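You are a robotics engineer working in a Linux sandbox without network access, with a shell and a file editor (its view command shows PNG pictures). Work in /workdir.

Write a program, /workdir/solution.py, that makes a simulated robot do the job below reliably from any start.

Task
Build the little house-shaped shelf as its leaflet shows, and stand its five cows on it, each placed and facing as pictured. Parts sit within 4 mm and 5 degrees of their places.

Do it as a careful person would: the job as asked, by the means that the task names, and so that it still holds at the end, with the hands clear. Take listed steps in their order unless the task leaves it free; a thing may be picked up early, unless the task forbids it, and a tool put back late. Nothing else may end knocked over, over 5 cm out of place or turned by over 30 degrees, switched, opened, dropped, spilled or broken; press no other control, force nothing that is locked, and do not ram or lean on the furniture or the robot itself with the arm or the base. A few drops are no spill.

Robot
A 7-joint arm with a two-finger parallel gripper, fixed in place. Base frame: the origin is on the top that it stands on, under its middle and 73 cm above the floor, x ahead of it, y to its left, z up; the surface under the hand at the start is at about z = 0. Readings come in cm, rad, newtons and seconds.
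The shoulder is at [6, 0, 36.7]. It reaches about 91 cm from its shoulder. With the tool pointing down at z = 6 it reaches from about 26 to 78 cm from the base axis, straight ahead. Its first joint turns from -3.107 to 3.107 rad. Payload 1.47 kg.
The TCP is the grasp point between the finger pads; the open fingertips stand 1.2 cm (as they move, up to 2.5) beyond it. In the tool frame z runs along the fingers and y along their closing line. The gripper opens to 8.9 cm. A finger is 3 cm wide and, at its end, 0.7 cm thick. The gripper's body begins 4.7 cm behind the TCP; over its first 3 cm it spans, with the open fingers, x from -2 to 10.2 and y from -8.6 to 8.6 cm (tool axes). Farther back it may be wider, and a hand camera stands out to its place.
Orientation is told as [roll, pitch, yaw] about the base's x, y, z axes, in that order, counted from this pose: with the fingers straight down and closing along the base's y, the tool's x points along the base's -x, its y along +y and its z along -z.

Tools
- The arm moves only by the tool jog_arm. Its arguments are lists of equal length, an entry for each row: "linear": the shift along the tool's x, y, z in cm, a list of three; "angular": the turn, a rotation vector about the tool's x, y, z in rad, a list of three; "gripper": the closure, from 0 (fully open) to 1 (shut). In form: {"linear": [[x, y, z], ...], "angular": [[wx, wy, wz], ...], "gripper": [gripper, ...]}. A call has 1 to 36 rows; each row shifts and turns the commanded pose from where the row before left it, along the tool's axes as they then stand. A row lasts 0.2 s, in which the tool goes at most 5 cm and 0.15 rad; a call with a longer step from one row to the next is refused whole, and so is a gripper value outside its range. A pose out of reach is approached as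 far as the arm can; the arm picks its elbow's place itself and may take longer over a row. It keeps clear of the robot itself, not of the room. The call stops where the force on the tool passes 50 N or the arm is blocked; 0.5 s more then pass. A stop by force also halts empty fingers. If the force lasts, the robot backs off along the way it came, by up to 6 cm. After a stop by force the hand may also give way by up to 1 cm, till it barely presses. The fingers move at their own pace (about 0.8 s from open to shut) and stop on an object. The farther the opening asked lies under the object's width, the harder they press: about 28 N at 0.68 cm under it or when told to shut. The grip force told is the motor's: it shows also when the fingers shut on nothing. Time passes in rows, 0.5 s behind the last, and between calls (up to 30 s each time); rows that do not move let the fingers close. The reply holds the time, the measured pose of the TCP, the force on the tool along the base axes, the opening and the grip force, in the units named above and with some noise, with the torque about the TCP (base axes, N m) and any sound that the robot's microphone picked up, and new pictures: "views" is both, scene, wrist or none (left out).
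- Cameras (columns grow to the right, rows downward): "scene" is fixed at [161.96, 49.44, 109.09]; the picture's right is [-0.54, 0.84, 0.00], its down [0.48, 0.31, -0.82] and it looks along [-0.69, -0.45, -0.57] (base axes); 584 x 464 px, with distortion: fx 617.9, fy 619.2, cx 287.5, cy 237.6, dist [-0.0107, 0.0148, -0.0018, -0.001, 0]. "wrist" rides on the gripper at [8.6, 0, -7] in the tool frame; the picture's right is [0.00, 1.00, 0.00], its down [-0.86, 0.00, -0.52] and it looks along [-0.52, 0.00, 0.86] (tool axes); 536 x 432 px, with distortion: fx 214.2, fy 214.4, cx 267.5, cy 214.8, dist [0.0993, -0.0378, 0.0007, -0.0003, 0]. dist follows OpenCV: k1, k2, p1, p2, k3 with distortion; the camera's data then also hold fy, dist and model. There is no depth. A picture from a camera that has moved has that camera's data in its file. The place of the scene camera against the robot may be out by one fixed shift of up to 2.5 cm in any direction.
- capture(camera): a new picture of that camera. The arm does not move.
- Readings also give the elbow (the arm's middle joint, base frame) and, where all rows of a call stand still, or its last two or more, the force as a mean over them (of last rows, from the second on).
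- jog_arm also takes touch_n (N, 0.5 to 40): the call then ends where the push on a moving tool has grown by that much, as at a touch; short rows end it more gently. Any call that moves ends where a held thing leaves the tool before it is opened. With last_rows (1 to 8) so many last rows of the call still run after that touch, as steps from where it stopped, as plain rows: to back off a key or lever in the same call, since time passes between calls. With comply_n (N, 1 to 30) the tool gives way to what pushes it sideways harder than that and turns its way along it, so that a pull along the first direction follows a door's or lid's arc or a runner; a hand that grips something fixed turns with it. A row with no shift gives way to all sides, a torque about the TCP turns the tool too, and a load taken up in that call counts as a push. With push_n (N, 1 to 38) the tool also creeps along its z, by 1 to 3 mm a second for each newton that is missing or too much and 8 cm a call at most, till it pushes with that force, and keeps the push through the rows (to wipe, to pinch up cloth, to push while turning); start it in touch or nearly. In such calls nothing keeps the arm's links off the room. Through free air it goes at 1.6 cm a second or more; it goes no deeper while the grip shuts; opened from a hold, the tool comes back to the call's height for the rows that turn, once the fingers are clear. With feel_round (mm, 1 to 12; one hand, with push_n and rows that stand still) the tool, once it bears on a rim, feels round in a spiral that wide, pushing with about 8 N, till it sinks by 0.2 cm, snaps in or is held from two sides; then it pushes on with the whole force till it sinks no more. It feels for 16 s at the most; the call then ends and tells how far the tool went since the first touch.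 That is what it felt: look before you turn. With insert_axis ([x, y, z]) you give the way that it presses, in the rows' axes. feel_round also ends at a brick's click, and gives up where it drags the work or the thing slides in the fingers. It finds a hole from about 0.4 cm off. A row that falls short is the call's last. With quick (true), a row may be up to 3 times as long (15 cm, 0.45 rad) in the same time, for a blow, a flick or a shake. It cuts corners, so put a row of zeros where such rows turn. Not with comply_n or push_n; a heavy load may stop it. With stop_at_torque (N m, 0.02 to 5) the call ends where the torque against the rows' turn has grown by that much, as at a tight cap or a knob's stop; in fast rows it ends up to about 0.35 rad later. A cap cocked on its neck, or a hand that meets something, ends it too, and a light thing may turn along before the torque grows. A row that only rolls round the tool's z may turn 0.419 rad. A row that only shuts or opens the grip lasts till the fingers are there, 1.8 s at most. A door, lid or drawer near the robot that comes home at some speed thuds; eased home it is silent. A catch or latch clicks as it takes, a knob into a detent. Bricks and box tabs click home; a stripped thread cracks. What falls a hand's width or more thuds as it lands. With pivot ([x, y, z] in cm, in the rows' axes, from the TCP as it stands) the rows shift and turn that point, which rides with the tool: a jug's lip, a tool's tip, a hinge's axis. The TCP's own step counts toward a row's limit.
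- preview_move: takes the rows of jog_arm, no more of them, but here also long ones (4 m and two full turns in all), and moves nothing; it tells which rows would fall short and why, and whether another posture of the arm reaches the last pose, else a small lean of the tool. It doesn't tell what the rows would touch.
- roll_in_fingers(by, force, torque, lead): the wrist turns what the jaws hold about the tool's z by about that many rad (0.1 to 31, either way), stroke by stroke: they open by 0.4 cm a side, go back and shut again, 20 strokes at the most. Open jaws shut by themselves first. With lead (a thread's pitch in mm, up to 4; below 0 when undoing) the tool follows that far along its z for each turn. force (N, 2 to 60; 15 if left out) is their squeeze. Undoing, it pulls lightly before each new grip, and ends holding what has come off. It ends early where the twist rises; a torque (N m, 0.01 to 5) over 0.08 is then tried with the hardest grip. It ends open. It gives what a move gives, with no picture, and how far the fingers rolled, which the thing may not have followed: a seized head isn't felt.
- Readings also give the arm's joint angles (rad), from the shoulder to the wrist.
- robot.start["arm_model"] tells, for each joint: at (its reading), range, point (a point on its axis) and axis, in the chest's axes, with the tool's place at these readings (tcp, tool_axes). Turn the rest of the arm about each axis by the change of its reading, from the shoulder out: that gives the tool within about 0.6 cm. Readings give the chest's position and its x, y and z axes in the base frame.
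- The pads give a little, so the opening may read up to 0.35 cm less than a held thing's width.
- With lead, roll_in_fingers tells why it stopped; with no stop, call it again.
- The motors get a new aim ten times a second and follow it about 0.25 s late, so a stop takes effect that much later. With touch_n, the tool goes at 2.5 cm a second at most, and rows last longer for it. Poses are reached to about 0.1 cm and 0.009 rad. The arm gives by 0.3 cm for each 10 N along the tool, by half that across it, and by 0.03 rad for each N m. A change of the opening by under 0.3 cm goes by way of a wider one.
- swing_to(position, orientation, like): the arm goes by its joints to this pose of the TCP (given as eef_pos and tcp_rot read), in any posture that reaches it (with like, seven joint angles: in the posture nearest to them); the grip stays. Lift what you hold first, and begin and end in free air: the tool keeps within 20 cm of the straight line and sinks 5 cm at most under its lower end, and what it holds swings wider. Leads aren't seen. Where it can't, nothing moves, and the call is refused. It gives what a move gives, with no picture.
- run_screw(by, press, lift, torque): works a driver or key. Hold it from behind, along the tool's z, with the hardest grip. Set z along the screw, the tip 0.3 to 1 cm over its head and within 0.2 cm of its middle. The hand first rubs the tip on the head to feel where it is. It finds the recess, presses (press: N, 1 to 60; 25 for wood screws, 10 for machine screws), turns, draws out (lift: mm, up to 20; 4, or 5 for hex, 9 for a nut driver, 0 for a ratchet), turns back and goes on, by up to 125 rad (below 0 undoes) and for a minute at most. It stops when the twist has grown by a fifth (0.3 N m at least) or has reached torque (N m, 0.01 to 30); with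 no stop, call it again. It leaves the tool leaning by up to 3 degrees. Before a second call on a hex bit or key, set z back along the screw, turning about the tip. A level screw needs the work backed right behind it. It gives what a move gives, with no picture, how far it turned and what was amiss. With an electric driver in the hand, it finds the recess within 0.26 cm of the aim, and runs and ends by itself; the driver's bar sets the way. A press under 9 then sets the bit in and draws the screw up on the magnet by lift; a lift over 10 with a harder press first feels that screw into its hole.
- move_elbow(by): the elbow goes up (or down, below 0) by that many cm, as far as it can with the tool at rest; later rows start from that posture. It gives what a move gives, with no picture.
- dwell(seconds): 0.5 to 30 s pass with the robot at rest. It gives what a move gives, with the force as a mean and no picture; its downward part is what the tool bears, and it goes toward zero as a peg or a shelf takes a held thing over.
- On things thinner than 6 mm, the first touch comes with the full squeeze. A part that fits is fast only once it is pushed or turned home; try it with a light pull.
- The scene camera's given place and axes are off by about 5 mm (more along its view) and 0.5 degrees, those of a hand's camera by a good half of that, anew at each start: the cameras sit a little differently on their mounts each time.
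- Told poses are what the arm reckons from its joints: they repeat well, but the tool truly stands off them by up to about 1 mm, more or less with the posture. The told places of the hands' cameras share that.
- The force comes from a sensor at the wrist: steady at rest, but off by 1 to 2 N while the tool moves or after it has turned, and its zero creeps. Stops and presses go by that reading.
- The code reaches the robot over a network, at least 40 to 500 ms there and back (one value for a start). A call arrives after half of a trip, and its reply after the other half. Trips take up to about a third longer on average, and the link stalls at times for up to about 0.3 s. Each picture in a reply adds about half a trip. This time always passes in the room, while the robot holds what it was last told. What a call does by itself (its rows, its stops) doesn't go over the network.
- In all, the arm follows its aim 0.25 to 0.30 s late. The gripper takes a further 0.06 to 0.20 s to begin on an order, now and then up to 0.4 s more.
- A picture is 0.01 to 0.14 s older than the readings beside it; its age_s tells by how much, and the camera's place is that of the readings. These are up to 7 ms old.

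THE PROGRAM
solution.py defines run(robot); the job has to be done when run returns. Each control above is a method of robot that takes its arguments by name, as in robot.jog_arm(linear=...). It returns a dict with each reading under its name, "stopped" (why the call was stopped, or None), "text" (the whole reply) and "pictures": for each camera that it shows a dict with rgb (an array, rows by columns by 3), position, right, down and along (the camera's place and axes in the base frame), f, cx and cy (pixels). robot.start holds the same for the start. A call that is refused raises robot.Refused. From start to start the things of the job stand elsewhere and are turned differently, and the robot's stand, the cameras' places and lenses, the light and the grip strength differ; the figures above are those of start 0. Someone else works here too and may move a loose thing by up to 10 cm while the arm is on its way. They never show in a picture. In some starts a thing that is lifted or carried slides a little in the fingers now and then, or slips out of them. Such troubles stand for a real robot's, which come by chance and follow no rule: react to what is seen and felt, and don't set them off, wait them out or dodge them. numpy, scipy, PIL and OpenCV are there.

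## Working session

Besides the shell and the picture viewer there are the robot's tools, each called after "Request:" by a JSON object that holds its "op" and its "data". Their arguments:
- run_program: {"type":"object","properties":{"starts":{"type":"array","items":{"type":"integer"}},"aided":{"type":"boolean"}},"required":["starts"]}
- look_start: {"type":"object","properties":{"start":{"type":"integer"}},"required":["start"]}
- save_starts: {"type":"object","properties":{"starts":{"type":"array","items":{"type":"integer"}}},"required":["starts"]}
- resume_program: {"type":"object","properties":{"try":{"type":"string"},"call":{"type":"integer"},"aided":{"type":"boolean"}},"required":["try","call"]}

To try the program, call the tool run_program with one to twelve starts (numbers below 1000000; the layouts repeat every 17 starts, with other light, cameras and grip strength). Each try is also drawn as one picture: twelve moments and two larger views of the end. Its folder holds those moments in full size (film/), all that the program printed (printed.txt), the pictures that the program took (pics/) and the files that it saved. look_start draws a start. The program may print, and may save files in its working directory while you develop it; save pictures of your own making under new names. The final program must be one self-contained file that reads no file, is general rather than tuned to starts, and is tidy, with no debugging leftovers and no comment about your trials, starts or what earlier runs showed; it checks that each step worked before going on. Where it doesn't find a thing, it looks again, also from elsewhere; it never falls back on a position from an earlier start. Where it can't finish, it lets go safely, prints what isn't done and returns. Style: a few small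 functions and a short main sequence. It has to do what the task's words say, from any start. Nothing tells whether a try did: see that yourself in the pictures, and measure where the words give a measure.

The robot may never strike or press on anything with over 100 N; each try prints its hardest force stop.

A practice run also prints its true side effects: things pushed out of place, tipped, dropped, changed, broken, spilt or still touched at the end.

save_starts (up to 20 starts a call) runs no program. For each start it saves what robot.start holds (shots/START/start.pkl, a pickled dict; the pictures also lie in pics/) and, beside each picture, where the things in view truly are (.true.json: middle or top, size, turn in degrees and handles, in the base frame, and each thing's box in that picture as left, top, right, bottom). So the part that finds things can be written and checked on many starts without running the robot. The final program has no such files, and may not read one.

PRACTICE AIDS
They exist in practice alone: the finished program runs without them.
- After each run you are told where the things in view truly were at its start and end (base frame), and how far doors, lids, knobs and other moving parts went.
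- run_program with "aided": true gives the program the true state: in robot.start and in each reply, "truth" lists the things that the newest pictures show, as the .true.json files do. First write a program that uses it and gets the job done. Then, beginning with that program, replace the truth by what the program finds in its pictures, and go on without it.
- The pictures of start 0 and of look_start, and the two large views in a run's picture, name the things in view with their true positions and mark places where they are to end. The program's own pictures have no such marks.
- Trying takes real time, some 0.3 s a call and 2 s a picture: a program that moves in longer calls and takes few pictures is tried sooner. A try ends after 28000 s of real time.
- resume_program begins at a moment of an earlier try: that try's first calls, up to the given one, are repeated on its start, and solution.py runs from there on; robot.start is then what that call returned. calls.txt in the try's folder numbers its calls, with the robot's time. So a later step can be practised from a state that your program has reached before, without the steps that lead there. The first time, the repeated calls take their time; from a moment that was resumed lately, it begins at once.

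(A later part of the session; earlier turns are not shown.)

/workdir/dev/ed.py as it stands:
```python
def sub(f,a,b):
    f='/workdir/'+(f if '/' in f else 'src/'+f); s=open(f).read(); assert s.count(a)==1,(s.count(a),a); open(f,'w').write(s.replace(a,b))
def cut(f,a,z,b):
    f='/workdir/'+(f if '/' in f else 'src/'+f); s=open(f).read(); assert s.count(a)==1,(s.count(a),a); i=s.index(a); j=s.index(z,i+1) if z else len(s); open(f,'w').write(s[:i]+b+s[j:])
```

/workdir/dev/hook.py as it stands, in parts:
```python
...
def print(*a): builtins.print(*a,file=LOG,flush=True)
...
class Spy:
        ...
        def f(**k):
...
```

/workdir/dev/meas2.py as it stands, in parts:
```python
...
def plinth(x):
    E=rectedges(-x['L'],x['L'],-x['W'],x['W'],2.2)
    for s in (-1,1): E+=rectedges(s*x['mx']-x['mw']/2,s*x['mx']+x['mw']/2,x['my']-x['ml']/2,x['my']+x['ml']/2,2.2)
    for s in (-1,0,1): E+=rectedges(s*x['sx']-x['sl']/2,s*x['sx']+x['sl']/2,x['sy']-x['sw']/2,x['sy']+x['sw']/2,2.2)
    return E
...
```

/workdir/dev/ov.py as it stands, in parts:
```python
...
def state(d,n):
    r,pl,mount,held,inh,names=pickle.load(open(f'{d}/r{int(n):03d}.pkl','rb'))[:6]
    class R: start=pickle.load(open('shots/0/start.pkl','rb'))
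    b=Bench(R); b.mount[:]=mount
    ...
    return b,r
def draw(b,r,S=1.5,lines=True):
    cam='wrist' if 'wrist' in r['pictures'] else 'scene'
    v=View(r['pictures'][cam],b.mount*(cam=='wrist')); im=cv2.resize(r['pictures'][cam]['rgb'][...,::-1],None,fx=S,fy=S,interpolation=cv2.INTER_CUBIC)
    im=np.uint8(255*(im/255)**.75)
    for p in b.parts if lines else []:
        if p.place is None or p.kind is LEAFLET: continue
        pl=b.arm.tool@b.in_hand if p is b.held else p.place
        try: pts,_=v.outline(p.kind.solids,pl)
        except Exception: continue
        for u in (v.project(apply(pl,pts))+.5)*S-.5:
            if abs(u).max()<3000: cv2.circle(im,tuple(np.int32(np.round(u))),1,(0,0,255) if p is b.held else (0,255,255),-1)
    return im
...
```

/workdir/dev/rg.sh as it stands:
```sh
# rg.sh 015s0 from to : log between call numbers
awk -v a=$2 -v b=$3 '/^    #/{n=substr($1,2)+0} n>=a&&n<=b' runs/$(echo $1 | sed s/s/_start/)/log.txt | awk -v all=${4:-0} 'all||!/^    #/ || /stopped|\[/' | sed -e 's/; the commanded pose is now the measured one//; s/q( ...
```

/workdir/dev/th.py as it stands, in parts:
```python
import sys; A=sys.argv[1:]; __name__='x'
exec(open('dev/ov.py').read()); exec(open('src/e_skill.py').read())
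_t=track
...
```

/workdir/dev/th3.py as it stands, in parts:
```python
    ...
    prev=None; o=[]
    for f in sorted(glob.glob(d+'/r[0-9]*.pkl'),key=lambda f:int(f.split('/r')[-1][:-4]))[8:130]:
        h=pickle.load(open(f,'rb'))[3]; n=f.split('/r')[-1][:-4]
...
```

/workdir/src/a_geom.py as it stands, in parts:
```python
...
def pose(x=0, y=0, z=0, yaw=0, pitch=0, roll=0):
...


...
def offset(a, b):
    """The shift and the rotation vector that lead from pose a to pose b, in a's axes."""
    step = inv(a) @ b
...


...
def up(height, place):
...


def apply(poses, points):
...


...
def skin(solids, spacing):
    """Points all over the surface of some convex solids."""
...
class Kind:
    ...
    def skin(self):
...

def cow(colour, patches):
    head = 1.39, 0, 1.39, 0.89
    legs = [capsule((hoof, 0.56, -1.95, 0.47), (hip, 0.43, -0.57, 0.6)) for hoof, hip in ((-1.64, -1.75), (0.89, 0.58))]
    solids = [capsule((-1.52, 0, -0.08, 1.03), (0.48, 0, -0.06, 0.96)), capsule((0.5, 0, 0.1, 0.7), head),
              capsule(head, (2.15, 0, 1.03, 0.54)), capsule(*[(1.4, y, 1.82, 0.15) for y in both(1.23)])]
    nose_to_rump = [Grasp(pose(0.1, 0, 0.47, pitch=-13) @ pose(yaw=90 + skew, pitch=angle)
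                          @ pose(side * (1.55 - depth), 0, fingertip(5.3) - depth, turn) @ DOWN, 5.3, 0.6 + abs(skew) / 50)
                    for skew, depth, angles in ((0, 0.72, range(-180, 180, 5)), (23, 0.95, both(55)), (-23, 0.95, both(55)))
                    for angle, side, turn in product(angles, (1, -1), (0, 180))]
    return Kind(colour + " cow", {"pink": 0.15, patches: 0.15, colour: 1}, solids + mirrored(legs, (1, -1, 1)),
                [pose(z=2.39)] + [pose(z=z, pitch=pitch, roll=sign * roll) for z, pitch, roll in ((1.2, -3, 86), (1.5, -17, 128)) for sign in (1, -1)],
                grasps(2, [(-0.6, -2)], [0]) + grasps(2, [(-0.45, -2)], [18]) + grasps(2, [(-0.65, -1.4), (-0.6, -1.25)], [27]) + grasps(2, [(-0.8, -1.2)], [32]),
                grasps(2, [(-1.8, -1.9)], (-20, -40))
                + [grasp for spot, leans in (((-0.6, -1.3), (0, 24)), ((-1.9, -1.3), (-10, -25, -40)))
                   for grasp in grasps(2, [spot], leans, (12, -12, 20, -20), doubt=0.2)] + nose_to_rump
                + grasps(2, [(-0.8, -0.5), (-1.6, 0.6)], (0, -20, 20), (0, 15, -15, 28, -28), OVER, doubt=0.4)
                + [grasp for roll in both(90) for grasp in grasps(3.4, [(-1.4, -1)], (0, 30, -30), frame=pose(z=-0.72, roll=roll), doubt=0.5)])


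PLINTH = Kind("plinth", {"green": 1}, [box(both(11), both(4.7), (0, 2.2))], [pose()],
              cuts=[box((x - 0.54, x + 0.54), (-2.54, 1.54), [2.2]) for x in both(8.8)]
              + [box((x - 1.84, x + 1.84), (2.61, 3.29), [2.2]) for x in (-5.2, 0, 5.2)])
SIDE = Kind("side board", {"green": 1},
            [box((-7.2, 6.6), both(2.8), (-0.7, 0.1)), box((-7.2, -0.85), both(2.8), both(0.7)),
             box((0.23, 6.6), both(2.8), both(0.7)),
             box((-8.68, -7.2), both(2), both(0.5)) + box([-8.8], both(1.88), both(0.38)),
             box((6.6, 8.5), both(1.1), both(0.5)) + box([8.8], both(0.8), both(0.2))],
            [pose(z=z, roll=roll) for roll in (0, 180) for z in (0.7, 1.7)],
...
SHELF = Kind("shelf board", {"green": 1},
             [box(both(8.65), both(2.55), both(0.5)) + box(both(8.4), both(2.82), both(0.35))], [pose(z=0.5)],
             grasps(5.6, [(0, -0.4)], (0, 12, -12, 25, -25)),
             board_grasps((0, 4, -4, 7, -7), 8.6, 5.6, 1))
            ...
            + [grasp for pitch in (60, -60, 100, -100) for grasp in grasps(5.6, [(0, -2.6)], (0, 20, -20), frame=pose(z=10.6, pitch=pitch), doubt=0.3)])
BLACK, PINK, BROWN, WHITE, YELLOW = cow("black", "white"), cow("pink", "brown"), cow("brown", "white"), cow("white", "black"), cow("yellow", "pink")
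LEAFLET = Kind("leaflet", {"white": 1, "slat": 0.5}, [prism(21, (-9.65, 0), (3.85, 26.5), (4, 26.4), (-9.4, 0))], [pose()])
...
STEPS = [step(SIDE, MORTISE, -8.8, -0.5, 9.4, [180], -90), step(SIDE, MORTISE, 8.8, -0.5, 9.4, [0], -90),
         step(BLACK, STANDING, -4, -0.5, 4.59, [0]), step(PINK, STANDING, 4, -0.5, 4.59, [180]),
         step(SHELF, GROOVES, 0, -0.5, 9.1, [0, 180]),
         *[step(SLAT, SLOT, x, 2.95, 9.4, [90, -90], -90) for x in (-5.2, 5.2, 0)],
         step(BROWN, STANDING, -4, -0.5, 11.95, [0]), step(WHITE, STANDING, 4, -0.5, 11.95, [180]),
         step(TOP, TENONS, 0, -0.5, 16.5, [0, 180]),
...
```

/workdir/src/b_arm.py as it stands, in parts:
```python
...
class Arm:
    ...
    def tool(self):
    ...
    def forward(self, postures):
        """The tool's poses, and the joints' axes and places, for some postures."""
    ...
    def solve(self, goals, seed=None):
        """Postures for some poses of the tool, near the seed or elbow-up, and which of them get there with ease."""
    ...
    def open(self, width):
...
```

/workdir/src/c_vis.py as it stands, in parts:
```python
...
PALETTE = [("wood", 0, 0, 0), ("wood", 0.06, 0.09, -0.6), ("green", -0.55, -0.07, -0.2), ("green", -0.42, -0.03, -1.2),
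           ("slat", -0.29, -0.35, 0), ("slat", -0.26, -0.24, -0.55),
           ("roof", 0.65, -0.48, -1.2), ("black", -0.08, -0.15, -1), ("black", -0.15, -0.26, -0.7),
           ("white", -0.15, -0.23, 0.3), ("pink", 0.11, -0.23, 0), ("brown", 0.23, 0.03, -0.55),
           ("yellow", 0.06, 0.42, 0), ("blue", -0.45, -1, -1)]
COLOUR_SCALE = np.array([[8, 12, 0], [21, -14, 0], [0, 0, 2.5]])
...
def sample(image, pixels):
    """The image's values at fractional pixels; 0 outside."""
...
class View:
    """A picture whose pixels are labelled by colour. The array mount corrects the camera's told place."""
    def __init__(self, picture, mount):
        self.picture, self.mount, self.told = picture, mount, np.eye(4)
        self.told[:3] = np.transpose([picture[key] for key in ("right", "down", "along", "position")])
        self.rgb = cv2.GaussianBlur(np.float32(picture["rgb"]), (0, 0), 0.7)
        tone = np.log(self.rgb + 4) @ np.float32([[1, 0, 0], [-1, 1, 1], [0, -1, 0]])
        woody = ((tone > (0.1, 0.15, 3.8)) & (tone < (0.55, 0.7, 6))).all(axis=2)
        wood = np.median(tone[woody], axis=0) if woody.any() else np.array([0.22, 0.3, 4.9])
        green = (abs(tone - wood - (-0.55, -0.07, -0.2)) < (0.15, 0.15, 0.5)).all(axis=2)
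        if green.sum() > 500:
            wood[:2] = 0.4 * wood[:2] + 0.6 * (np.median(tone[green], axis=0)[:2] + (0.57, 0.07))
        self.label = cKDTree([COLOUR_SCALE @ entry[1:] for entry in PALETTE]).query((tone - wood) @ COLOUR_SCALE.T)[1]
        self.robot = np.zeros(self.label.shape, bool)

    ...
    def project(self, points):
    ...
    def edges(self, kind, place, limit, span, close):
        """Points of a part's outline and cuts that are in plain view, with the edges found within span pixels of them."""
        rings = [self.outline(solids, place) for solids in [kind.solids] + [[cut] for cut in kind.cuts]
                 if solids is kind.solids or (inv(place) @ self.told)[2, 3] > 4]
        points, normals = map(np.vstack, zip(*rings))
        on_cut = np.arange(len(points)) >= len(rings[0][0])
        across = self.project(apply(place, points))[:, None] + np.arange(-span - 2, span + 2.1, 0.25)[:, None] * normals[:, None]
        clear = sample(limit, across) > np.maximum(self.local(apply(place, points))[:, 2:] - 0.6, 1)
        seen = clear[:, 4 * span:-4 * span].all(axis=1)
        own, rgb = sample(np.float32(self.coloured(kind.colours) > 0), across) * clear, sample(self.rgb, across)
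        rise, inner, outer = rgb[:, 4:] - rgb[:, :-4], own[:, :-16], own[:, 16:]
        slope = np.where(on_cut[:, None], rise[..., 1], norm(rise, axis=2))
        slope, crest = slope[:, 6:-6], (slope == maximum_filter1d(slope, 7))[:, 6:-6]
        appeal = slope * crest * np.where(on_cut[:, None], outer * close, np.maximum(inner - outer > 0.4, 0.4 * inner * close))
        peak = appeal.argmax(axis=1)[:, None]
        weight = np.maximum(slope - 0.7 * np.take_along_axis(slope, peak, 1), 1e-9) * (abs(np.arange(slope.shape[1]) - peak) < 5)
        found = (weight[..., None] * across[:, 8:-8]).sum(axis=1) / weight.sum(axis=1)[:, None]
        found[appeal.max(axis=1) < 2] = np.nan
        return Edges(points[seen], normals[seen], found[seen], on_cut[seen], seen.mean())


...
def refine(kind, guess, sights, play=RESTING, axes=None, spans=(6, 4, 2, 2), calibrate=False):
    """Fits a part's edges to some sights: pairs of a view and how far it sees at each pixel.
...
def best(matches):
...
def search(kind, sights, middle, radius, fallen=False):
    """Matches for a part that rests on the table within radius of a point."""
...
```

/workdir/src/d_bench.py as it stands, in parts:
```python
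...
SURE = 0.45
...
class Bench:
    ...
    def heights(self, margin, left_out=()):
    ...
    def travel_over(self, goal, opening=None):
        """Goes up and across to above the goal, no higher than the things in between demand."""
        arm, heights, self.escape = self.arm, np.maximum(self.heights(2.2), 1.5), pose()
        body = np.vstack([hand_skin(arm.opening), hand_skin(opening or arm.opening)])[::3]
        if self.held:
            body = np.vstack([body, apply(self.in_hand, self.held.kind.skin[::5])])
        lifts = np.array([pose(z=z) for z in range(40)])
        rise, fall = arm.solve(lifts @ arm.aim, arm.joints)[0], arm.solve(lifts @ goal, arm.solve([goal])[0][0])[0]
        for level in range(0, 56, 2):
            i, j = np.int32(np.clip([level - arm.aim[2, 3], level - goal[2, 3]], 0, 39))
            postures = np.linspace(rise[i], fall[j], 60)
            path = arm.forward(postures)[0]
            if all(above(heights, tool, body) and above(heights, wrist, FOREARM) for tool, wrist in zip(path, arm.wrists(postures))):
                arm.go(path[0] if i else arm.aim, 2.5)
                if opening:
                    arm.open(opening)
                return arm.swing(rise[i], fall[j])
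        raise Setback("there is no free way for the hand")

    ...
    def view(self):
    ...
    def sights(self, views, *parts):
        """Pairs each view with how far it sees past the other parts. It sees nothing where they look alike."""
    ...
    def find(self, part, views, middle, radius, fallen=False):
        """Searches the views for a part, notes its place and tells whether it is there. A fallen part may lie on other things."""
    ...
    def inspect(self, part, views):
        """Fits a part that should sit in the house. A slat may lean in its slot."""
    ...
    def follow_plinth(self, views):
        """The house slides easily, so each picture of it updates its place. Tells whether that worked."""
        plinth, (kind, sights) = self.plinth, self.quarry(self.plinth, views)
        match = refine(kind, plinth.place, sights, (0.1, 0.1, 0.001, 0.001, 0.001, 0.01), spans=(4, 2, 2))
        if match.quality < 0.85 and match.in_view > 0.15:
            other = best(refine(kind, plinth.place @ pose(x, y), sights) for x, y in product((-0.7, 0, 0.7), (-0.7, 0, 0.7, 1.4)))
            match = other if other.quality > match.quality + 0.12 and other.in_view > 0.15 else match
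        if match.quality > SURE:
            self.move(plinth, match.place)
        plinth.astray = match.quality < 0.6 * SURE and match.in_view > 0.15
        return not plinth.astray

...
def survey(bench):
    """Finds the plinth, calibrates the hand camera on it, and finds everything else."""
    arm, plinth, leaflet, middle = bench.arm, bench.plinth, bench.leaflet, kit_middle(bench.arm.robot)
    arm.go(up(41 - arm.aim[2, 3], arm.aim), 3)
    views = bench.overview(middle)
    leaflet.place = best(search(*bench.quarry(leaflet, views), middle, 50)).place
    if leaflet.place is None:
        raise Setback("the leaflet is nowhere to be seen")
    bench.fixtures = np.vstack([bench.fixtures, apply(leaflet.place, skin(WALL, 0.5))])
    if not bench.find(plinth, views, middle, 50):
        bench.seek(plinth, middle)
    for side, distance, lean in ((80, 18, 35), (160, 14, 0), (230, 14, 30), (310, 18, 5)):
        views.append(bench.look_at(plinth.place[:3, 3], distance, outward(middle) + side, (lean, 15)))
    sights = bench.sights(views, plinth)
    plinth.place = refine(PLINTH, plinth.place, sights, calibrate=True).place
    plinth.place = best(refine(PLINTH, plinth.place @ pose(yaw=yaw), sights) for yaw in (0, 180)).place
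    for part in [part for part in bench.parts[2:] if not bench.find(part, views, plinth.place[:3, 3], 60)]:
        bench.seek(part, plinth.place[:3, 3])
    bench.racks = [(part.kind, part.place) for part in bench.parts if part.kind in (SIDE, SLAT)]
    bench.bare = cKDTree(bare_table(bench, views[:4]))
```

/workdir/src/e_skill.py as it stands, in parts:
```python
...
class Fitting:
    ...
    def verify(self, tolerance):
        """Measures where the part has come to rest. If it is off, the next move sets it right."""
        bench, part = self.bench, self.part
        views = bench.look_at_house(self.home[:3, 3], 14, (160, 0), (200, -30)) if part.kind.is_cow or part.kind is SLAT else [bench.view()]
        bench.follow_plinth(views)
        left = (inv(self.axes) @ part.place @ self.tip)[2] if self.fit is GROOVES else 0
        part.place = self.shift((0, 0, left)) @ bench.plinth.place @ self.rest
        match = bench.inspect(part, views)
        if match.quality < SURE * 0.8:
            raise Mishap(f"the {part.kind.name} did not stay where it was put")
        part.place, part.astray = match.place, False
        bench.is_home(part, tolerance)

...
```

```bash
cd /workdir && grep -n 'TRUE green' runs/017_start28/log.txt | head -4; grep -A3 '^ *7[0-3][ :.]' runs/017_start28/calls.txt | head -4 | cut -c1-260; cat > /tmp/t.py <<'EOF'
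import sys; __name__='x'
exec(open('dev/ov.py').read()); np.set_printoptions(suppress=True,precision=1,linewidth=200)
d='runs/017_start28'; b,r=state(d,67); b2,r2=state(d,74)
print(b.plinth.place[:3,3],b.parts[5].place[:3,3],b.parts[5].home is not None)
a=b.arm; q0=a.solve([up(22,a.tool)],np.array([2,.3,-.6,2,0,1.7,2.95]))[0][0]; q1=a.solve([b2.arm.tool])[0][0]; print(q0,q1)
T=cKDTree(b.parts[5].points)
for t in a.forward(np.linspace(q0,q1,17))[0]:
    P=apply(t@b.in_hand,SIDE.skin); print(t[:3,3],P[P[:,2].argmin()],'%.1f'%T.query(P)[0].min())
EOF
python /tmp/t.py
```

```text
16:      TRUE green plinth (40.2 29.3 1.1) 0.0 0
94:      TRUE green plinth (54.7 32.7 1.1) 0.0 0
101:      TRUE green plinth (54.4 33.1 1.1) 0.0 0
109:      TRUE green plinth (54.3 33.1 1.1) 0.0 0
70 184.9 s swing_to
71 187.2 s swing_to
72 189.7 s swing_to
73 192.6 s swing_to
[40.1 29.2 -0. ] [31.5 27.2  9.4] True
[ 2.   0.3 -0.7  2.   0.1  1.7  3. ] [ 0.2 -0.1  0.1  2.5 -1.9  0.1 -1.1]Traceback (most recent call last):
  File "/tmp/t.py", line 8, in <module>
    P=apply(t@b.in_hand,SIDE.skin); print(t[:3,3],P[P[:,2].argmin()],'%.1f'%T.query(P)[0].min())
            ~^~~~~~~~~~
ValueError: matmul: Input operand 1 does not have enough dimensions (has 0, gufunc core with signature (n?,k),(k,m?)->(n?,m?) requires 1)
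```

```bash
cd /workdir && sed -i 's/t@b.in_hand/t@b2.in_hand/' /tmp/t.py && python /tmp/t.py | sed -n 3,14p; rm -f v/a.png; python dev/ov.py v/a.png 017s28:67,74,77
```

```text
[12.1 31.1 25.7] [15.3 34.9 23. ] 16.9
[17.4 31.  24.9] [21.  21.9 21.4] 11.2
[22.5 30.8 24.3] [27.7 22.7 20.3] 5.1
[27.3 30.4 24.1] [33.9 23.7 19.5] 1.8
[31.8 29.9 24.1] [39.5 25.  19.1] 3.1
[35.9 29.4 24.3] [44.3 26.3 18.9] 4.7
[39.6 28.8 24.6] [48.2 27.6 18.9] 6.0
[42.9 28.2 25.1] [51.2 28.7 18.9] 7.6
[45.6 27.6 25.7] [53.3 29.5 18.9] 9.9
[47.8 26.9 26.2] [54.6 29.9 18.9] 12.6
[49.5 26.3 26.7] [56.8 30.4 18.6] 15.4
[50.6 25.6 27. ] [56.6 30.  18.1] 17.9
```

View /workdir/v/a.png

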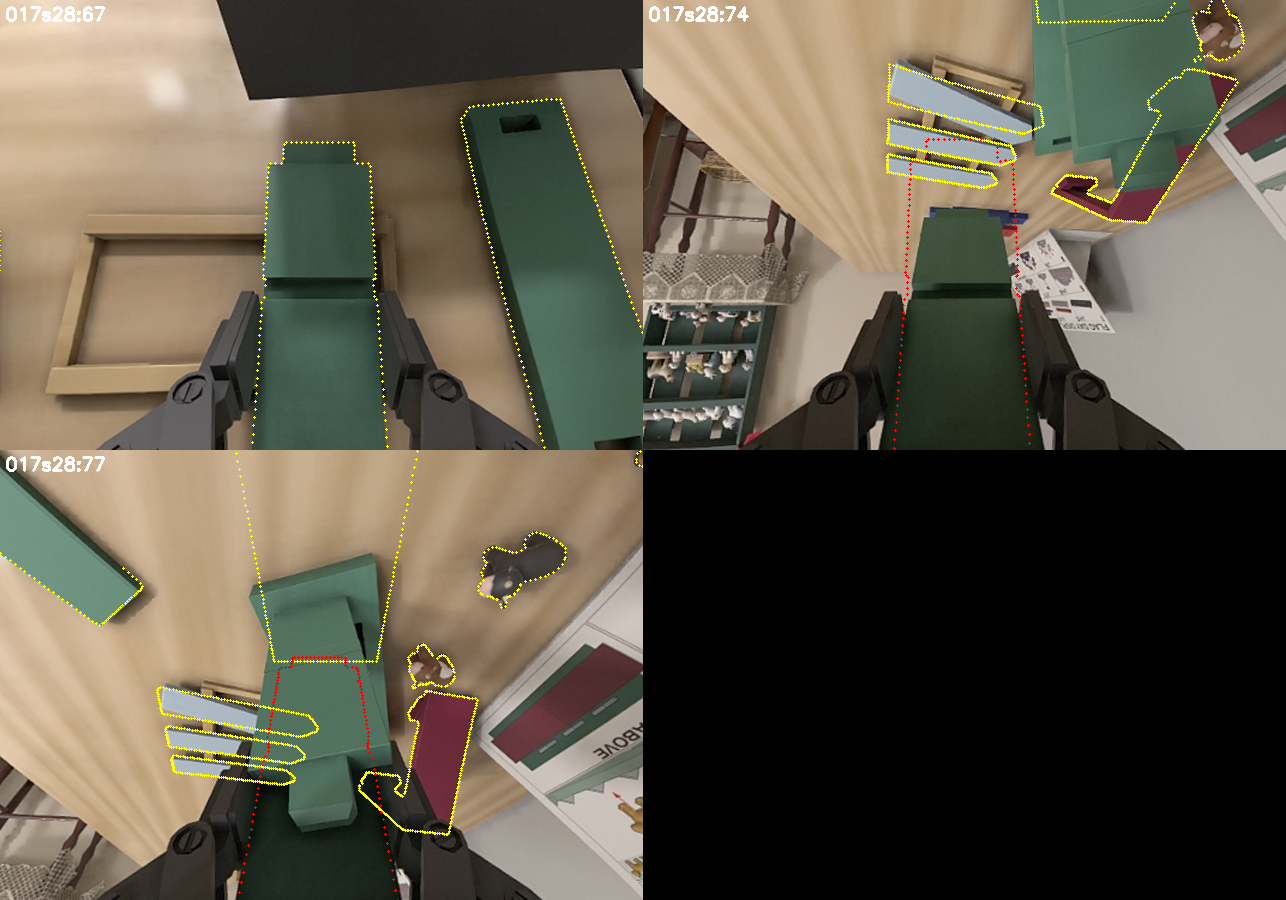

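```bash
cd /workdir && grep -h 'verify#' runs/017_*/log.txt | grep -v side | awk '{print $2,$4,$5}' | sort | tr '\n' ';'; cat > dev/zl.py <<'EOF'
# zl.py 017s30:189:14 ... zoom on a part: picture + labels
import sys; A=sys.argv[1:]; __name__='x'
exec(open('dev/ov.py').read()); ims=[]
COL={'wood':(120,170,210),'green':(60,160,40),'slat':(230,200,150),'roof':(60,20,150),'black':(0,0,0),'white':(255,255,255),'pink':(200,160,255),'brown':(20,70,130),'yellow':(0,230,255),'blue':(255,0,0)}
for a in A:
    d,n,i=a.split(':'); b,r=state('runs/'+d.replace('s','_start'),n); v=View(r['pictures']['wrist'],b.mount); p=b.parts[int(i)]
    c=v.project([p.place[:3,3]])[0]; M=np.float32([[3,0,120-3*c[0]],[0,3,120-3*c[1]]])
    im=cv2.warpAffine(np.uint8(255*(r['pictures']['wrist']['rgb'][...,::-1]/255)**.6),M,(240,240),flags=cv2.INTER_CUBIC)
    L=cv2.warpAffine(np.uint8([COL[e[0]] for e in PALETTE])[v.label],M,(240,240),flags=cv2.INTER_NEAREST)
    print(a,v.rgb[int(c[1]),int(c[0])].round())
    ims.append(np.vstack([im,L]))
cv2.imwrite('v/a.png',np.hstack(ims))
EOF
grep 'verify#.*black' runs/017_*/log.txt | cut -c10-90; rm -f v/a.png; python dev/zl.py 017s30:189:14 017s30:192:14
```

```text
black q0.33 v1.00;black q0.44 v1.00;black q0.49 v1.00;black q0.56 v1.00;black q0.66 v1.00;black q0.67 v1.00;black q0.74 v1.00;black q0.75 v1.00;black q0.76 v1.00;black q0.77 v1.00;black q0.82 v1.00;pink q0.92 v1.00;pink q0.93 v1.00;pink q0.94 v1.00;pink q0.94 v1.00;pink q0.95 v1.00;pink q0.95 v1.00;pink q0.97 v1.00;pink q0.97 v1.00;pink q0.98 v1.00;start18/log.txt:  verify#112 black 14 q0.44 v1.00 (-0.02 -0.12 0.02)(-0.3 0.1 0.1
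start24/log.txt:  verify#121 black 14 q0.67 v1.00 (0.08 -0.02 -0.04)(-0.1 0.1 -0.
start25/log.txt:  verify#127 black 14 q0.76 v1.00 (0.08 -0.12 -0.05)(-0.4 -0.1 -0
start26/log.txt:  verify#143 black 14 q0.66 v1.00 (0.06 -0.21 -0.02)(-0.5 -0.4 0.
start27/log.txt:  verify#155 black 14 q0.56 v1.00 (0.02 -0.08 -0.02)(-0.3 0.1 -0.
start30/log.txt:  verify#192 black 14 q0.33 v1.00 (0.30 -0.20 -0.01)(0.0 -0.6 -0.
start31/log.txt:  verify#146 black 14 q0.82 v1.00 (0.08 -0.31 -0.02)(-0.3 -0.2 -1
start31/log.txt:  verify#190 black 14 q0.75 v1.00 (-0.03 -0.14 -0.04)(-0.1 -0.0 1
start32/log.txt:  verify#120 black 14 q0.74 v1.00 (0.04 -0.20 0.01)(-0.4 -0.1 1.0
start33/log.txt:  verify#149 black 14 q0.77 v1.00 (0.16 -0.06 -0.04)(-0.5 0.1 -0.
start34/log.txt:  verify#154 black 14 q0.49 v1.00 (0.05 -0.07 -0.06)(-0.2 0.1 -1.
017s30:189:14 [59. 57. 59.]
017s30:192:14 [40. 38. 38.]
```

View /workdir/v/a.png

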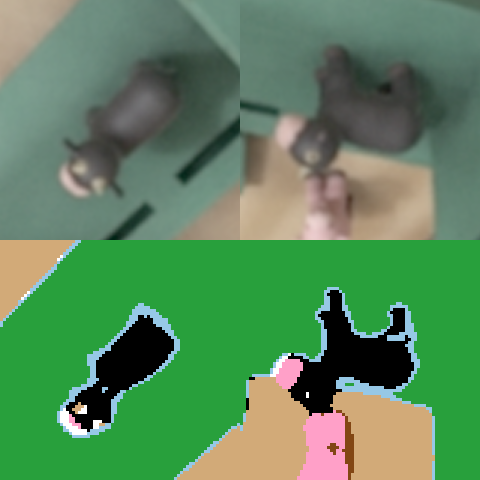

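```bash
cd /workdir && cat > dev/tw.py <<'EOF'
# verify of cows vs truth
import sys,re; A=sys.argv[1:]; __name__='x'
exec(open('dev/ov.py').read()); np.set_printoptions(suppress=True,precision=2,linewidth=200)
R={}
for d in A:
    ns=sorted(int(f.split('/r')[-1][:-4]) for f in glob.glob(d+'/r[0-9]*.pkl'))
    for n,name,i in re.findall(r'verify#(\d+) (black|pink|brown|white|yello) +(\d+)',open(d+'/log.txt').read()):
        n=int(n); V=[]
        for k in ns[ns.index(n)-1:ns.index(n)+1]:
            b,r=state(d,k); b.arm.rows=lambda *a,**k:None; V.append(b.view())
        b.follow_plinth(V); p=b.parts[int(i)]; p.place=b.plinth.place@[s for s in STEPS if s.kind is p.kind][0].homes[0]
        m=b.inspect(p,V); T={t['name']:t for t in r['truth']}; t=T.get('little '+p.kind.name); P=T['green plinth']
        if not t: continue
        c=(np.array(t['centre'])-P['centre'])@b.plinth.place[:3,:3]; L=inv(b.plinth.place)@m.place
        R.setdefault(name,[]).append([m.quality,*(L[:2,3]-c[:2]),(np.degrees(np.arctan2(L[1,0],L[0,0]))-t['yaw']+P['yaw']+180)%360-180])
for k,v in R.items(): v=np.array(v); print(k,len(v),'qmin %.2f'%v[:,0].min(),'mean',v.mean(0),'sd',v.std(0))
EOF
python dev/tw.py runs/017_*; cd dev; cat > p.py <<'EOF'
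from ed import *
sub('c_vis.py','''        self.label = cKDTree([COLOUR_SCALE @ entry[1:] for entry in PALETTE]).query((tone - wood) @ COLOUR_SCALE.T)[1]
''','''        self.tone = np.float32((tone - wood) @ COLOUR_SCALE.T)
        self.label = cKDTree([COLOUR_SCALE @ entry[1:] for entry in PALETTE]).query(self.tone)[1]
''')
sub('c_vis.py',"* clear, sample(self.rgb, across)","* clear, sample(10 * self.tone if kind.is_cow else self.rgb, across)")
EOF
python p.py; cd ..; python dev/tw.py runs/017_*; sed -i 's/{"pink": 0.15, patches: 0.15, colour: 1}/{"pink": 0.15, patches: 0.15, colour: 1}/; s/cow("black", "white")/cow("black", "slat")/' src/a_geom.py;  python dev/tw.py runs/017_*
```

```text
black 11 qmin 0.33 mean [ 0.63 -0.01 -0.06 -0.72] sd [0.15 0.05 0.05 0.45]
pink 9 qmin 0.92 mean [ 0.95  0.05 -0.02 -1.13] sd [0.02 0.05 0.03 0.58]
black 11 qmin 0.58 mean [ 0.82  0.03 -0.04  0.36] sd [0.1  0.07 0.05 0.55]
pink 9 qmin 0.73 mean [ 0.85  0.02 -0.14 -1.42] sd [0.09 0.04 0.07 1.09]
black 11 qmin 0.75 mean [ 0.84  0.   -0.03  0.14] sd [0.05 0.05 0.05 0.81]
pink 9 qmin 0.73 mean [ 0.85  0.02 -0.14 -1.42] sd [0.09 0.04 0.07 1.09]
```

```bash
cd /workdir/dev; cat > p.py <<'EOF'
from ed import *
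sub('c_vis.py','''        self.tone = np.float32((tone - wood) @ COLOUR_SCALE.T)
        self.label = cKDTree([COLOUR_SCALE @ entry[1:] for entry in PALETTE]).query(self.tone)[1]
''','''        self.label = cKDTree([COLOUR_SCALE @ entry[1:] for entry in PALETTE]).query((tone - wood) @ COLOUR_SCALE.T)[1]
''')
sub('c_vis.py',"* clear, sample(10 * self.tone if kind.is_cow else self.rgb, across)\n","* clear, sample(self.rgb, across)\n        if kind is BLACK:\n            rgb = 4 * rgb - 3 * rgb.mean(axis=2, keepdims=True)\n")
EOF
python p.py; cd ..; python dev/tw.py runs/017_*; sed -i 's/if kind is BLACK:/if kind.is_cow:/' src/c_vis.py;  python dev/tw.py runs/017_* | tail -1; sed -i 's/        if kind.is_cow:$/        if kind is None:/' src/c_vis.py;  python dev/tw.py runs/017_* | head -1; head -12 dev/tq.py | cut -c1-200
```

```text
black 11 qmin 0.74 mean [ 0.85 -0.03 -0.07  0.05] sd [0.05 0.05 0.04 0.57]
pink 9 qmin 0.92 mean [ 0.95  0.05 -0.02 -1.13] sd [0.02 0.05 0.03 0.58]
pink 9 qmin 0.95 mean [ 0.97  0.05 -0.02 -1.28] sd [0.01 0.04 0.03 0.55]
black 11 qmin 0.70 mean [ 0.86 -0.03 -0.06 -0.3 ] sd [0.06 0.05 0.04 0.56]
# cow match quality at right and wrong places
import sys,time; A=sys.argv[1:]; __name__='x'
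exec(open('dev/ov.py').read()); np.set_printoptions(suppress=True,precision=2,linewidth=200)
C=sum((pickle.load(open(f'/tmp/d{i}.pkl','rb'))[1] for i in (1,2)),[]); R=[]; last=None; rng=np.random.default_rng(0)
for d,n,i in C:
    if (d,n)!=last: b,r=state(d,n); b.arm.rows=lambda *a,**k:None; v=None; last=d,n
    p=b.parts[i]; dist=norm(p.place[:3,3]-r['pictures']['wrist']['position'])
    if dist>24: continue
    v=v or b.view(); S=b.sights([v],p); m=refine(p.kind,p.place,S)
    if m.in_view<.5: continue
    a=rng.uniform(0,360); w=refine(p.kind,pose(*apply(pose(yaw=a),[(4,0,0)])[0])@p.place,S); f=refine(p.kind,p.place@pose(yaw=180),S)
    R.append((i,m.quality,w.quality*(w.in_view>.3),f.quality,norm(offset(m.place,p.place)[0]),np.degrees(norm(offset(m.place,p.place)[1]))))
```

```bash
cd /workdir/dev; cat > p.py <<'EOF'
from ed import *
sub('c_vis.py',"        if kind is None:\n            rgb = 4 * rgb - 3 * rgb.mean(axis=2, keepdims=True)\n","")
sub('a_geom.py',"def cow(colour, patches):","def cow(colour, *patches):")
sub('a_geom.py','{"pink": 0.15, patches: 0.15, colour: 1}','dict.fromkeys(("pink", *patches), 0.15) | {colour: 1}')
sub('a_geom.py','cow("black", "slat")','cow("black", "white", "slat")')
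sub('a_geom.py','cow("yellow", "pink")','cow("yellow")')
sub('e_skill.py',"match.quality < SURE * 0.8","match.quality < SURE * 0.6")
sub('d_bench.py',"other.quality > match.quality + 0.12 and","other.quality > max(SURE, match.quality + 0.12) and")
sub('d_bench.py',"plinth.astray = match.quality < 0.6 * SURE and match.in_view > 0.15\n","plinth.astray = match.quality < 0.6 * SURE and match.in_view > 0.15 and not self.find(plinth, views, plinth.place[:3, 3], 20)\n")
sub('d_bench.py','''            body = np.vstack([body, apply(self.in_hand, self.held.kind.skin[::5])])
''','''            body = np.vstack([body] + [apply(pose(pitch=pivot) @ self.in_hand, self.held.kind.skin[::9]) for pivot in (0, 20, -20)])
''')
sub('d_bench.py','no higher than the things in between demand."""','no higher than the things in between demand. A held part may pivot."""')
sub('d_bench.py',"np.maximum(self.heights(2.2), 1.5), pose()","np.maximum(self.heights(2.2), 20 if self.plinth.astray else 1.5), pose()")
sub('d_bench.py','''    if not bench.find(plinth, views, middle, 50):
''','''    sights = bench.sights(views, plinth)
    if (guess := best(search(PLINTH, sights, middle, 50))).quality > SURE / 3:
        refine(PLINTH, guess.place, sights, calibrate=True)
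    if not bench.find(plinth, views, middle, 50):
''')
EOF
python p.py; cd ..; cat > /tmp/t.py <<'EOF'
import sys; __name__='x'
exec(open('dev/ov.py').read()); np.set_printoptions(suppress=True,precision=3,linewidth=200)
d='runs/017_start29'; b,r=state(d,13)
V=[View(state(d,n)[1]['pictures']['wrist'],b.mount) for n in (4,6,8,10)]
S=b.sights(V,b.plinth); m=refine(PLINTH,best(search(PLINTH,S,np.array([55,-28,1.]),50)).place,S,calibrate=True); print(m[1:],b.mount)
EOF
python /tmp/t.py; sh dev/rg.sh 017s18 158 171 1 | cut -c1-110; sh dev/rg.sh 017s27 155 210 | grep -v 'stock\|TRUE side'| cut -c1-130
```

```text
(np.float64(0.8400672634092972), np.float64(1.0), np.float64(0.744)) [ 0.048  0.055  0.64   0.006 -0.001 -0.003]
#158 swi 0  t318 (36.01 -10.30 9.09) F(-1.3 -.9 .3) w 5.6 20.1   
#159 swi 0  t320 (36.90 -13.09 11.13) F(-.9 -.9 .7) w 5.6 19.6   
#160 jog 1 V t320 (36.89 -13.08 11.12) F(-1.5 -1.5 .6) w 5.6 20.0   
hold#160 q0.34/0.87 v0.55 (-.02 -.01 -.11)(.0 -3.2 -.3)
#161 swi 0  t323 (36.39 -22.71 11.29) F(-1.0 -1.7 .7) w 5.6 20.2   
#162 jog 1 V t324 (36.44 -22.70 11.26) F(-1.4 -1.3 .9) w 5.6 19.6   
hold#162 q0.82/0.92 v0.41 (-.01 -.01 -.20)(-.1 10.8 -.1)
#163 jog 1  t326 (36.38 -22.63 11.27) F(-1.4 -1.9 .8) w 5.6 20.4   
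#164 jog 1 touch=10 t328 (36.34 -24.07 11.33) F(.3 .2 -.7) w 5.6 19.9   
#165 jog 1 V t328 (36.34 -24.07 11.31) F(.2 .1 -.6) w 5.6 19.5   
TRUE side (8.7 -.5 9.4) .0 0
hold#165 q0.89/0.98 v0.30 (.06 -.01 .39)(-.1 4.5 .0)
#166 jog 3  t330 (36.35 -24.76 11.32) F(-.0 .1 -.6) w 5.6 19.8   
#167 jog 19 touch=4 t335 (36.35 -25.78 11.34) F(.3 -1.8 -.2) w 5.6 20.1   
push#167 to 4.80 at (-.027 .074 4.895) 
#168 jog 1 V t336 (36.35 -25.79 11.34) F(-.1 -1.7 -.4) w 5.6 19.4   
TRUE green plinth (35.3 -31.5 1.1) .0 0
TRUE side (-8.8 -.2 9.5) .0 3
TRUE side (8.8 .0 9.5) .0 3
TRUE black cow (-4.0 -.6 4.6) 1.0 0
TRUE pink cow (3.9 -.5 4.6) 1.0 0
hold#168 q0.78/0.88 v0.33 (-.00 -.00 -.17)(-.1 10.5 -.1)
house#168 q0.17 v0.28 (.00 .00 .00)(-.0 .0 .0)
#169 jog 11 touch=4 t340 (36.31 -25.82 11.00) F(-.5 -.4 -.9) w 5.6 19.7   
#170 jog 1  t341 (36.33 -25.79 10.85) F(.4 -.7 -.7) w 5.6 19.6   
#171 jog 27 touch=10 t348 (36.29 -28.47 10.95) F(.6 -2.2 1.7) w 5.6 19.7   
Traceback (most recent call last):
File "solution.py", line 1489, in run
try: _run(SPY[0])
~~~~^^^^^^^^
File "solution.py", line 1425, in run
build(bench)
~~~~~^^^^^^^
File "solution.py", line 1413, in build
move.action(bench, bench.undone()[0], move)
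~~~~~~~~~~~^^^^^^^^^^^^^^^^^^^^^^^^^^^^^^^^
File "solution.py", line 1349, in mount
fitting.finish(.27)
~~~~~~~~~~~~~~^^^^^^
File "solution.py", line 1337, in finish
self.slide()
~~~~~~~~~~^^
File "solution.py", line 1313, in slide
self.push(2.2, .1, 10)
~~~~~~~~~^^^^^^^^^^^^^^
File "solution.py", line 1459, in g
r=f(*a,**k); after(r,*a,**k); return r
~~~~~^^^^^^^^^^
TypeError: <lambda>() takes 4 positional arguments but 5 were given

verify#155 black 14 q0.56 v1.00 (.02 -.08 -.02)(-.3 .1 -.8)
PLAN#155 pink cow : 11 DRAG park(64 -42 2)
check#162 pink c q0.88 v1.00 c0.00 (-.01 .23 .00)(.0 -.0 -1.2)
find#162 pink c True  q0.88 v1.00 (.00 -.23 .00)(-.0 .0 -1.2) 
Setback: the fingers missed the pink cow
find#181 pink c True FALLEN q0.87 v1.00 (67.4 -49.6 2.4)(121 -0 0) [([67.5, -49.5, 2.4], 122.0, 0)]
PLAN#181 pink cow : 11 DRAG park(63 -43 2)
check#185 pink c q0.87 v1.00 c0.00 (-.02 .09 .00)(.0 .0 .2)
find#185 pink c True  q0.90 v1.00 (.02 -.09 .00)(-.0 -.0 .2) 
#188 jog 5 touch=4 t431 (67.55 -49.77 6.06) F(.5 .4 1.4) w .0 22.8  st 5 
find#206 pink c True FALLEN q0.84 v0.99 (63.3 -42.6 2.4)(121 0 -0) [([63.3, -42.4, 2.4], 121.0, 0)]
PLAN#206 pink cow : 11 g4 home
check#210 pink c q0.80 v1.00 c0.00 (.01 .05 .01)(.0 .0 .6)
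find#210 pink c True  q0.84 v1.00 (-.01 -.05 .01)(-.0 -.0 .6) 
```

```bash
cd /workdir; cat > /tmp/t.py <<'EOF'
import sys; __name__='x'
exec(open('dev/ov.py').read()); np.set_printoptions(suppress=True,precision=2,linewidth=200)
d='runs/017_start18'
for n in (160,162,165,168):
    b,r=state(d,n); P=b.arm.tool@b.in_hand
    print(n,P[:3,3],'tilt %.1f'%np.degrees(np.arccos(P[2,2])),[(t['centre'],t['tilt'],t['foot_top_z']) for t in r['truth'] if 'sliding' in t['name']])
EOF
python /tmp/t.py; grep -h -A14 'to 4.80' runs/01[67]_*/log.txt | grep house | awk '{print $2,$3}' | tr '\n' ';'; echo; grep -h -B1 'to 4.80' runs/01[67]_*/log.txt | grep -o 'F([^)]*)' | tr '\n' ' '; echo; grep -h -A16 'to 4.80' runs/017_*/log.txt | grep 'touch=10' | grep -o 'F([^)]*)' | tr '\n' ' '; rm -f v/a.png; python dev/ov.py v/a.png 017s18:160,168
```

```text
160 [ 35.89 -13.1    9.16] tilt 0.1 [([36.0, -13.1, 9.1], 0, [8.6, 9.6])]
162 [ 35.57 -22.71   9.14] tilt 0.1 [([35.6, -22.7, 9.2], 3, [8.3, 10.2])]
165 [ 35.47 -24.08   9.19] tilt 0.2 [([35.5, -24.1, 9.3], 3, [8.3, 10.2])]
168 [ 35.48 -25.8    9.22] tilt 0.2 [([35.5, -25.8, 9.3], 3, [8.3, 10.3])]
q0.41 v0.19;q0.05 v0.22;q0.17 v0.28;
F(0.2 0.1 -0.1) F(-0.2 -0.0 -1.3) F(0.3 -0.0 -1.0) F(0.1 -0.6 -0.1) F(-0.0 0.0 -0.2) F(0.0 0.0 -0.1) F(-0.1 0.1 0.0) F(0.0 -0.5 -0.3) F(0.2 0.5 0.4) F(0.0 -1.7 0.3) F(-0.1 -0.1 -0.2) F(-0.2 0.1 0.4) F(-0.4 -0.3 -0.5) F(-0.5 0.2 0.2) F(0.3 -1.8 -0.2) F(-0.2 0.1 -1.0) F(0.2 -1.1 0.7) F(-0.1 -0.0 -0.0) F(-0.1 -0.3 -0.5) F(0.1 0.2 -1.0) F(-0.2 0.2 -1.1) F(-0.2 0.2 -0.2) F(-0.5 -0.3 0.6) 
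F(0.6 -2.2 1.7) F(-0.3 -1.6 3.9) F(-0.5 -1.8 3.4) F(0.3 -1.9 3.3) F(0.4 -1.2 3.1) F(0.3 -1.6 3.6) F(-0.5 -1.4 3.2) F(0.3 -1.5 3.4) F(0.8 -2.2 3.4) 
```

View /workdir/v/a.png

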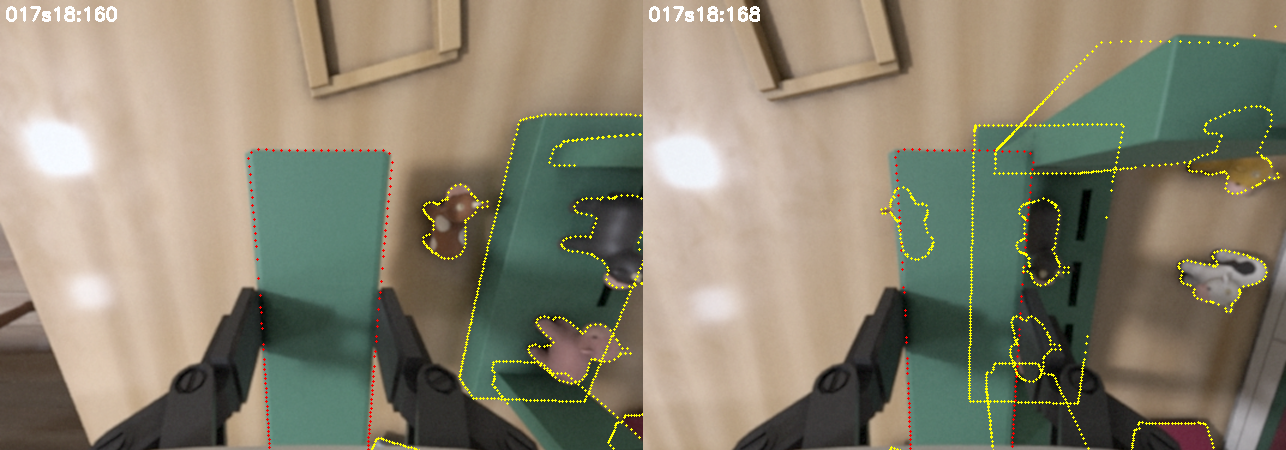

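```bash
cd /workdir; cat > /tmp/t.py <<'EOF'
import sys; __name__='x'
exec(open('dev/ov.py').read()); np.set_printoptions(suppress=True,precision=2,linewidth=200)
d='runs/017_start18'; b,r=state(d,160); b.arm.rows=lambda *a,**k:None; v=b.view(); k=SHELF
place,pads=b.arm.tool@b.in_hand,b.arm.tool@pose(z=1.4); S=b.sights([v],b.held); print(b.mount,b.in_hand[:3])
ims=[]
for s in (None,pose(),pose(pitch=5),pose(pitch=-5)):
    m=refine(k,place,S,(.01,.01,.01,.001,.0005,.001),pads,(2,2)) if s is None else refine(k,pads@s@inv(pads)@place,S,(.3,.02,.3,.004,.1,.004),pads)
    sh,tu=offset(pads,m.place@inv(place)@pads); print('%.2f'%m.quality,sh,np.degrees(tu))
    E=v.edges(k,m.place,S[0][1],2,True); im=cv2.resize(r['pictures']['wrist']['rgb'][130:370,190:345,::-1],None,fx=3,fy=3,interpolation=cv2.INTER_CUBIC)
    for p,f in zip(v.project(apply(m.place,E.points)),E.found):
        cv2.circle(im,np.int32((p-(190,130)+.5)*3),1,(0,0,255),-1)
        if f[0]==f[0]: cv2.circle(im,np.int32((f-(190,130)+.5)*3),1,(255,0,0),-1)
    ims.append(im[:500])
cv2.imwrite('v/a.png',np.hstack(ims[:3]))
EOF
rm -f v/a.png; python /tmp/t.py
```

```text
[ 0.13  0.17 -0.6   0.    0.   -0.  ] [[-0.98 -0.    0.21 -1.38]
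 [-0.    1.   -0.    0.05]
 [-0.21 -0.   -0.98  1.71]]
0.34 [ 0.   -0.01  0.  ] [ 0. -0.  0.]
0.50 [ 0.04 -0.02 -0.28] [0.02 1.07 0.12]
0.56 [ 0.01 -0.02 -0.13] [0.02 2.75 0.15]
0.87 [ 0.02 -0.01  0.19] [-0.05 -3.16  0.26]
```

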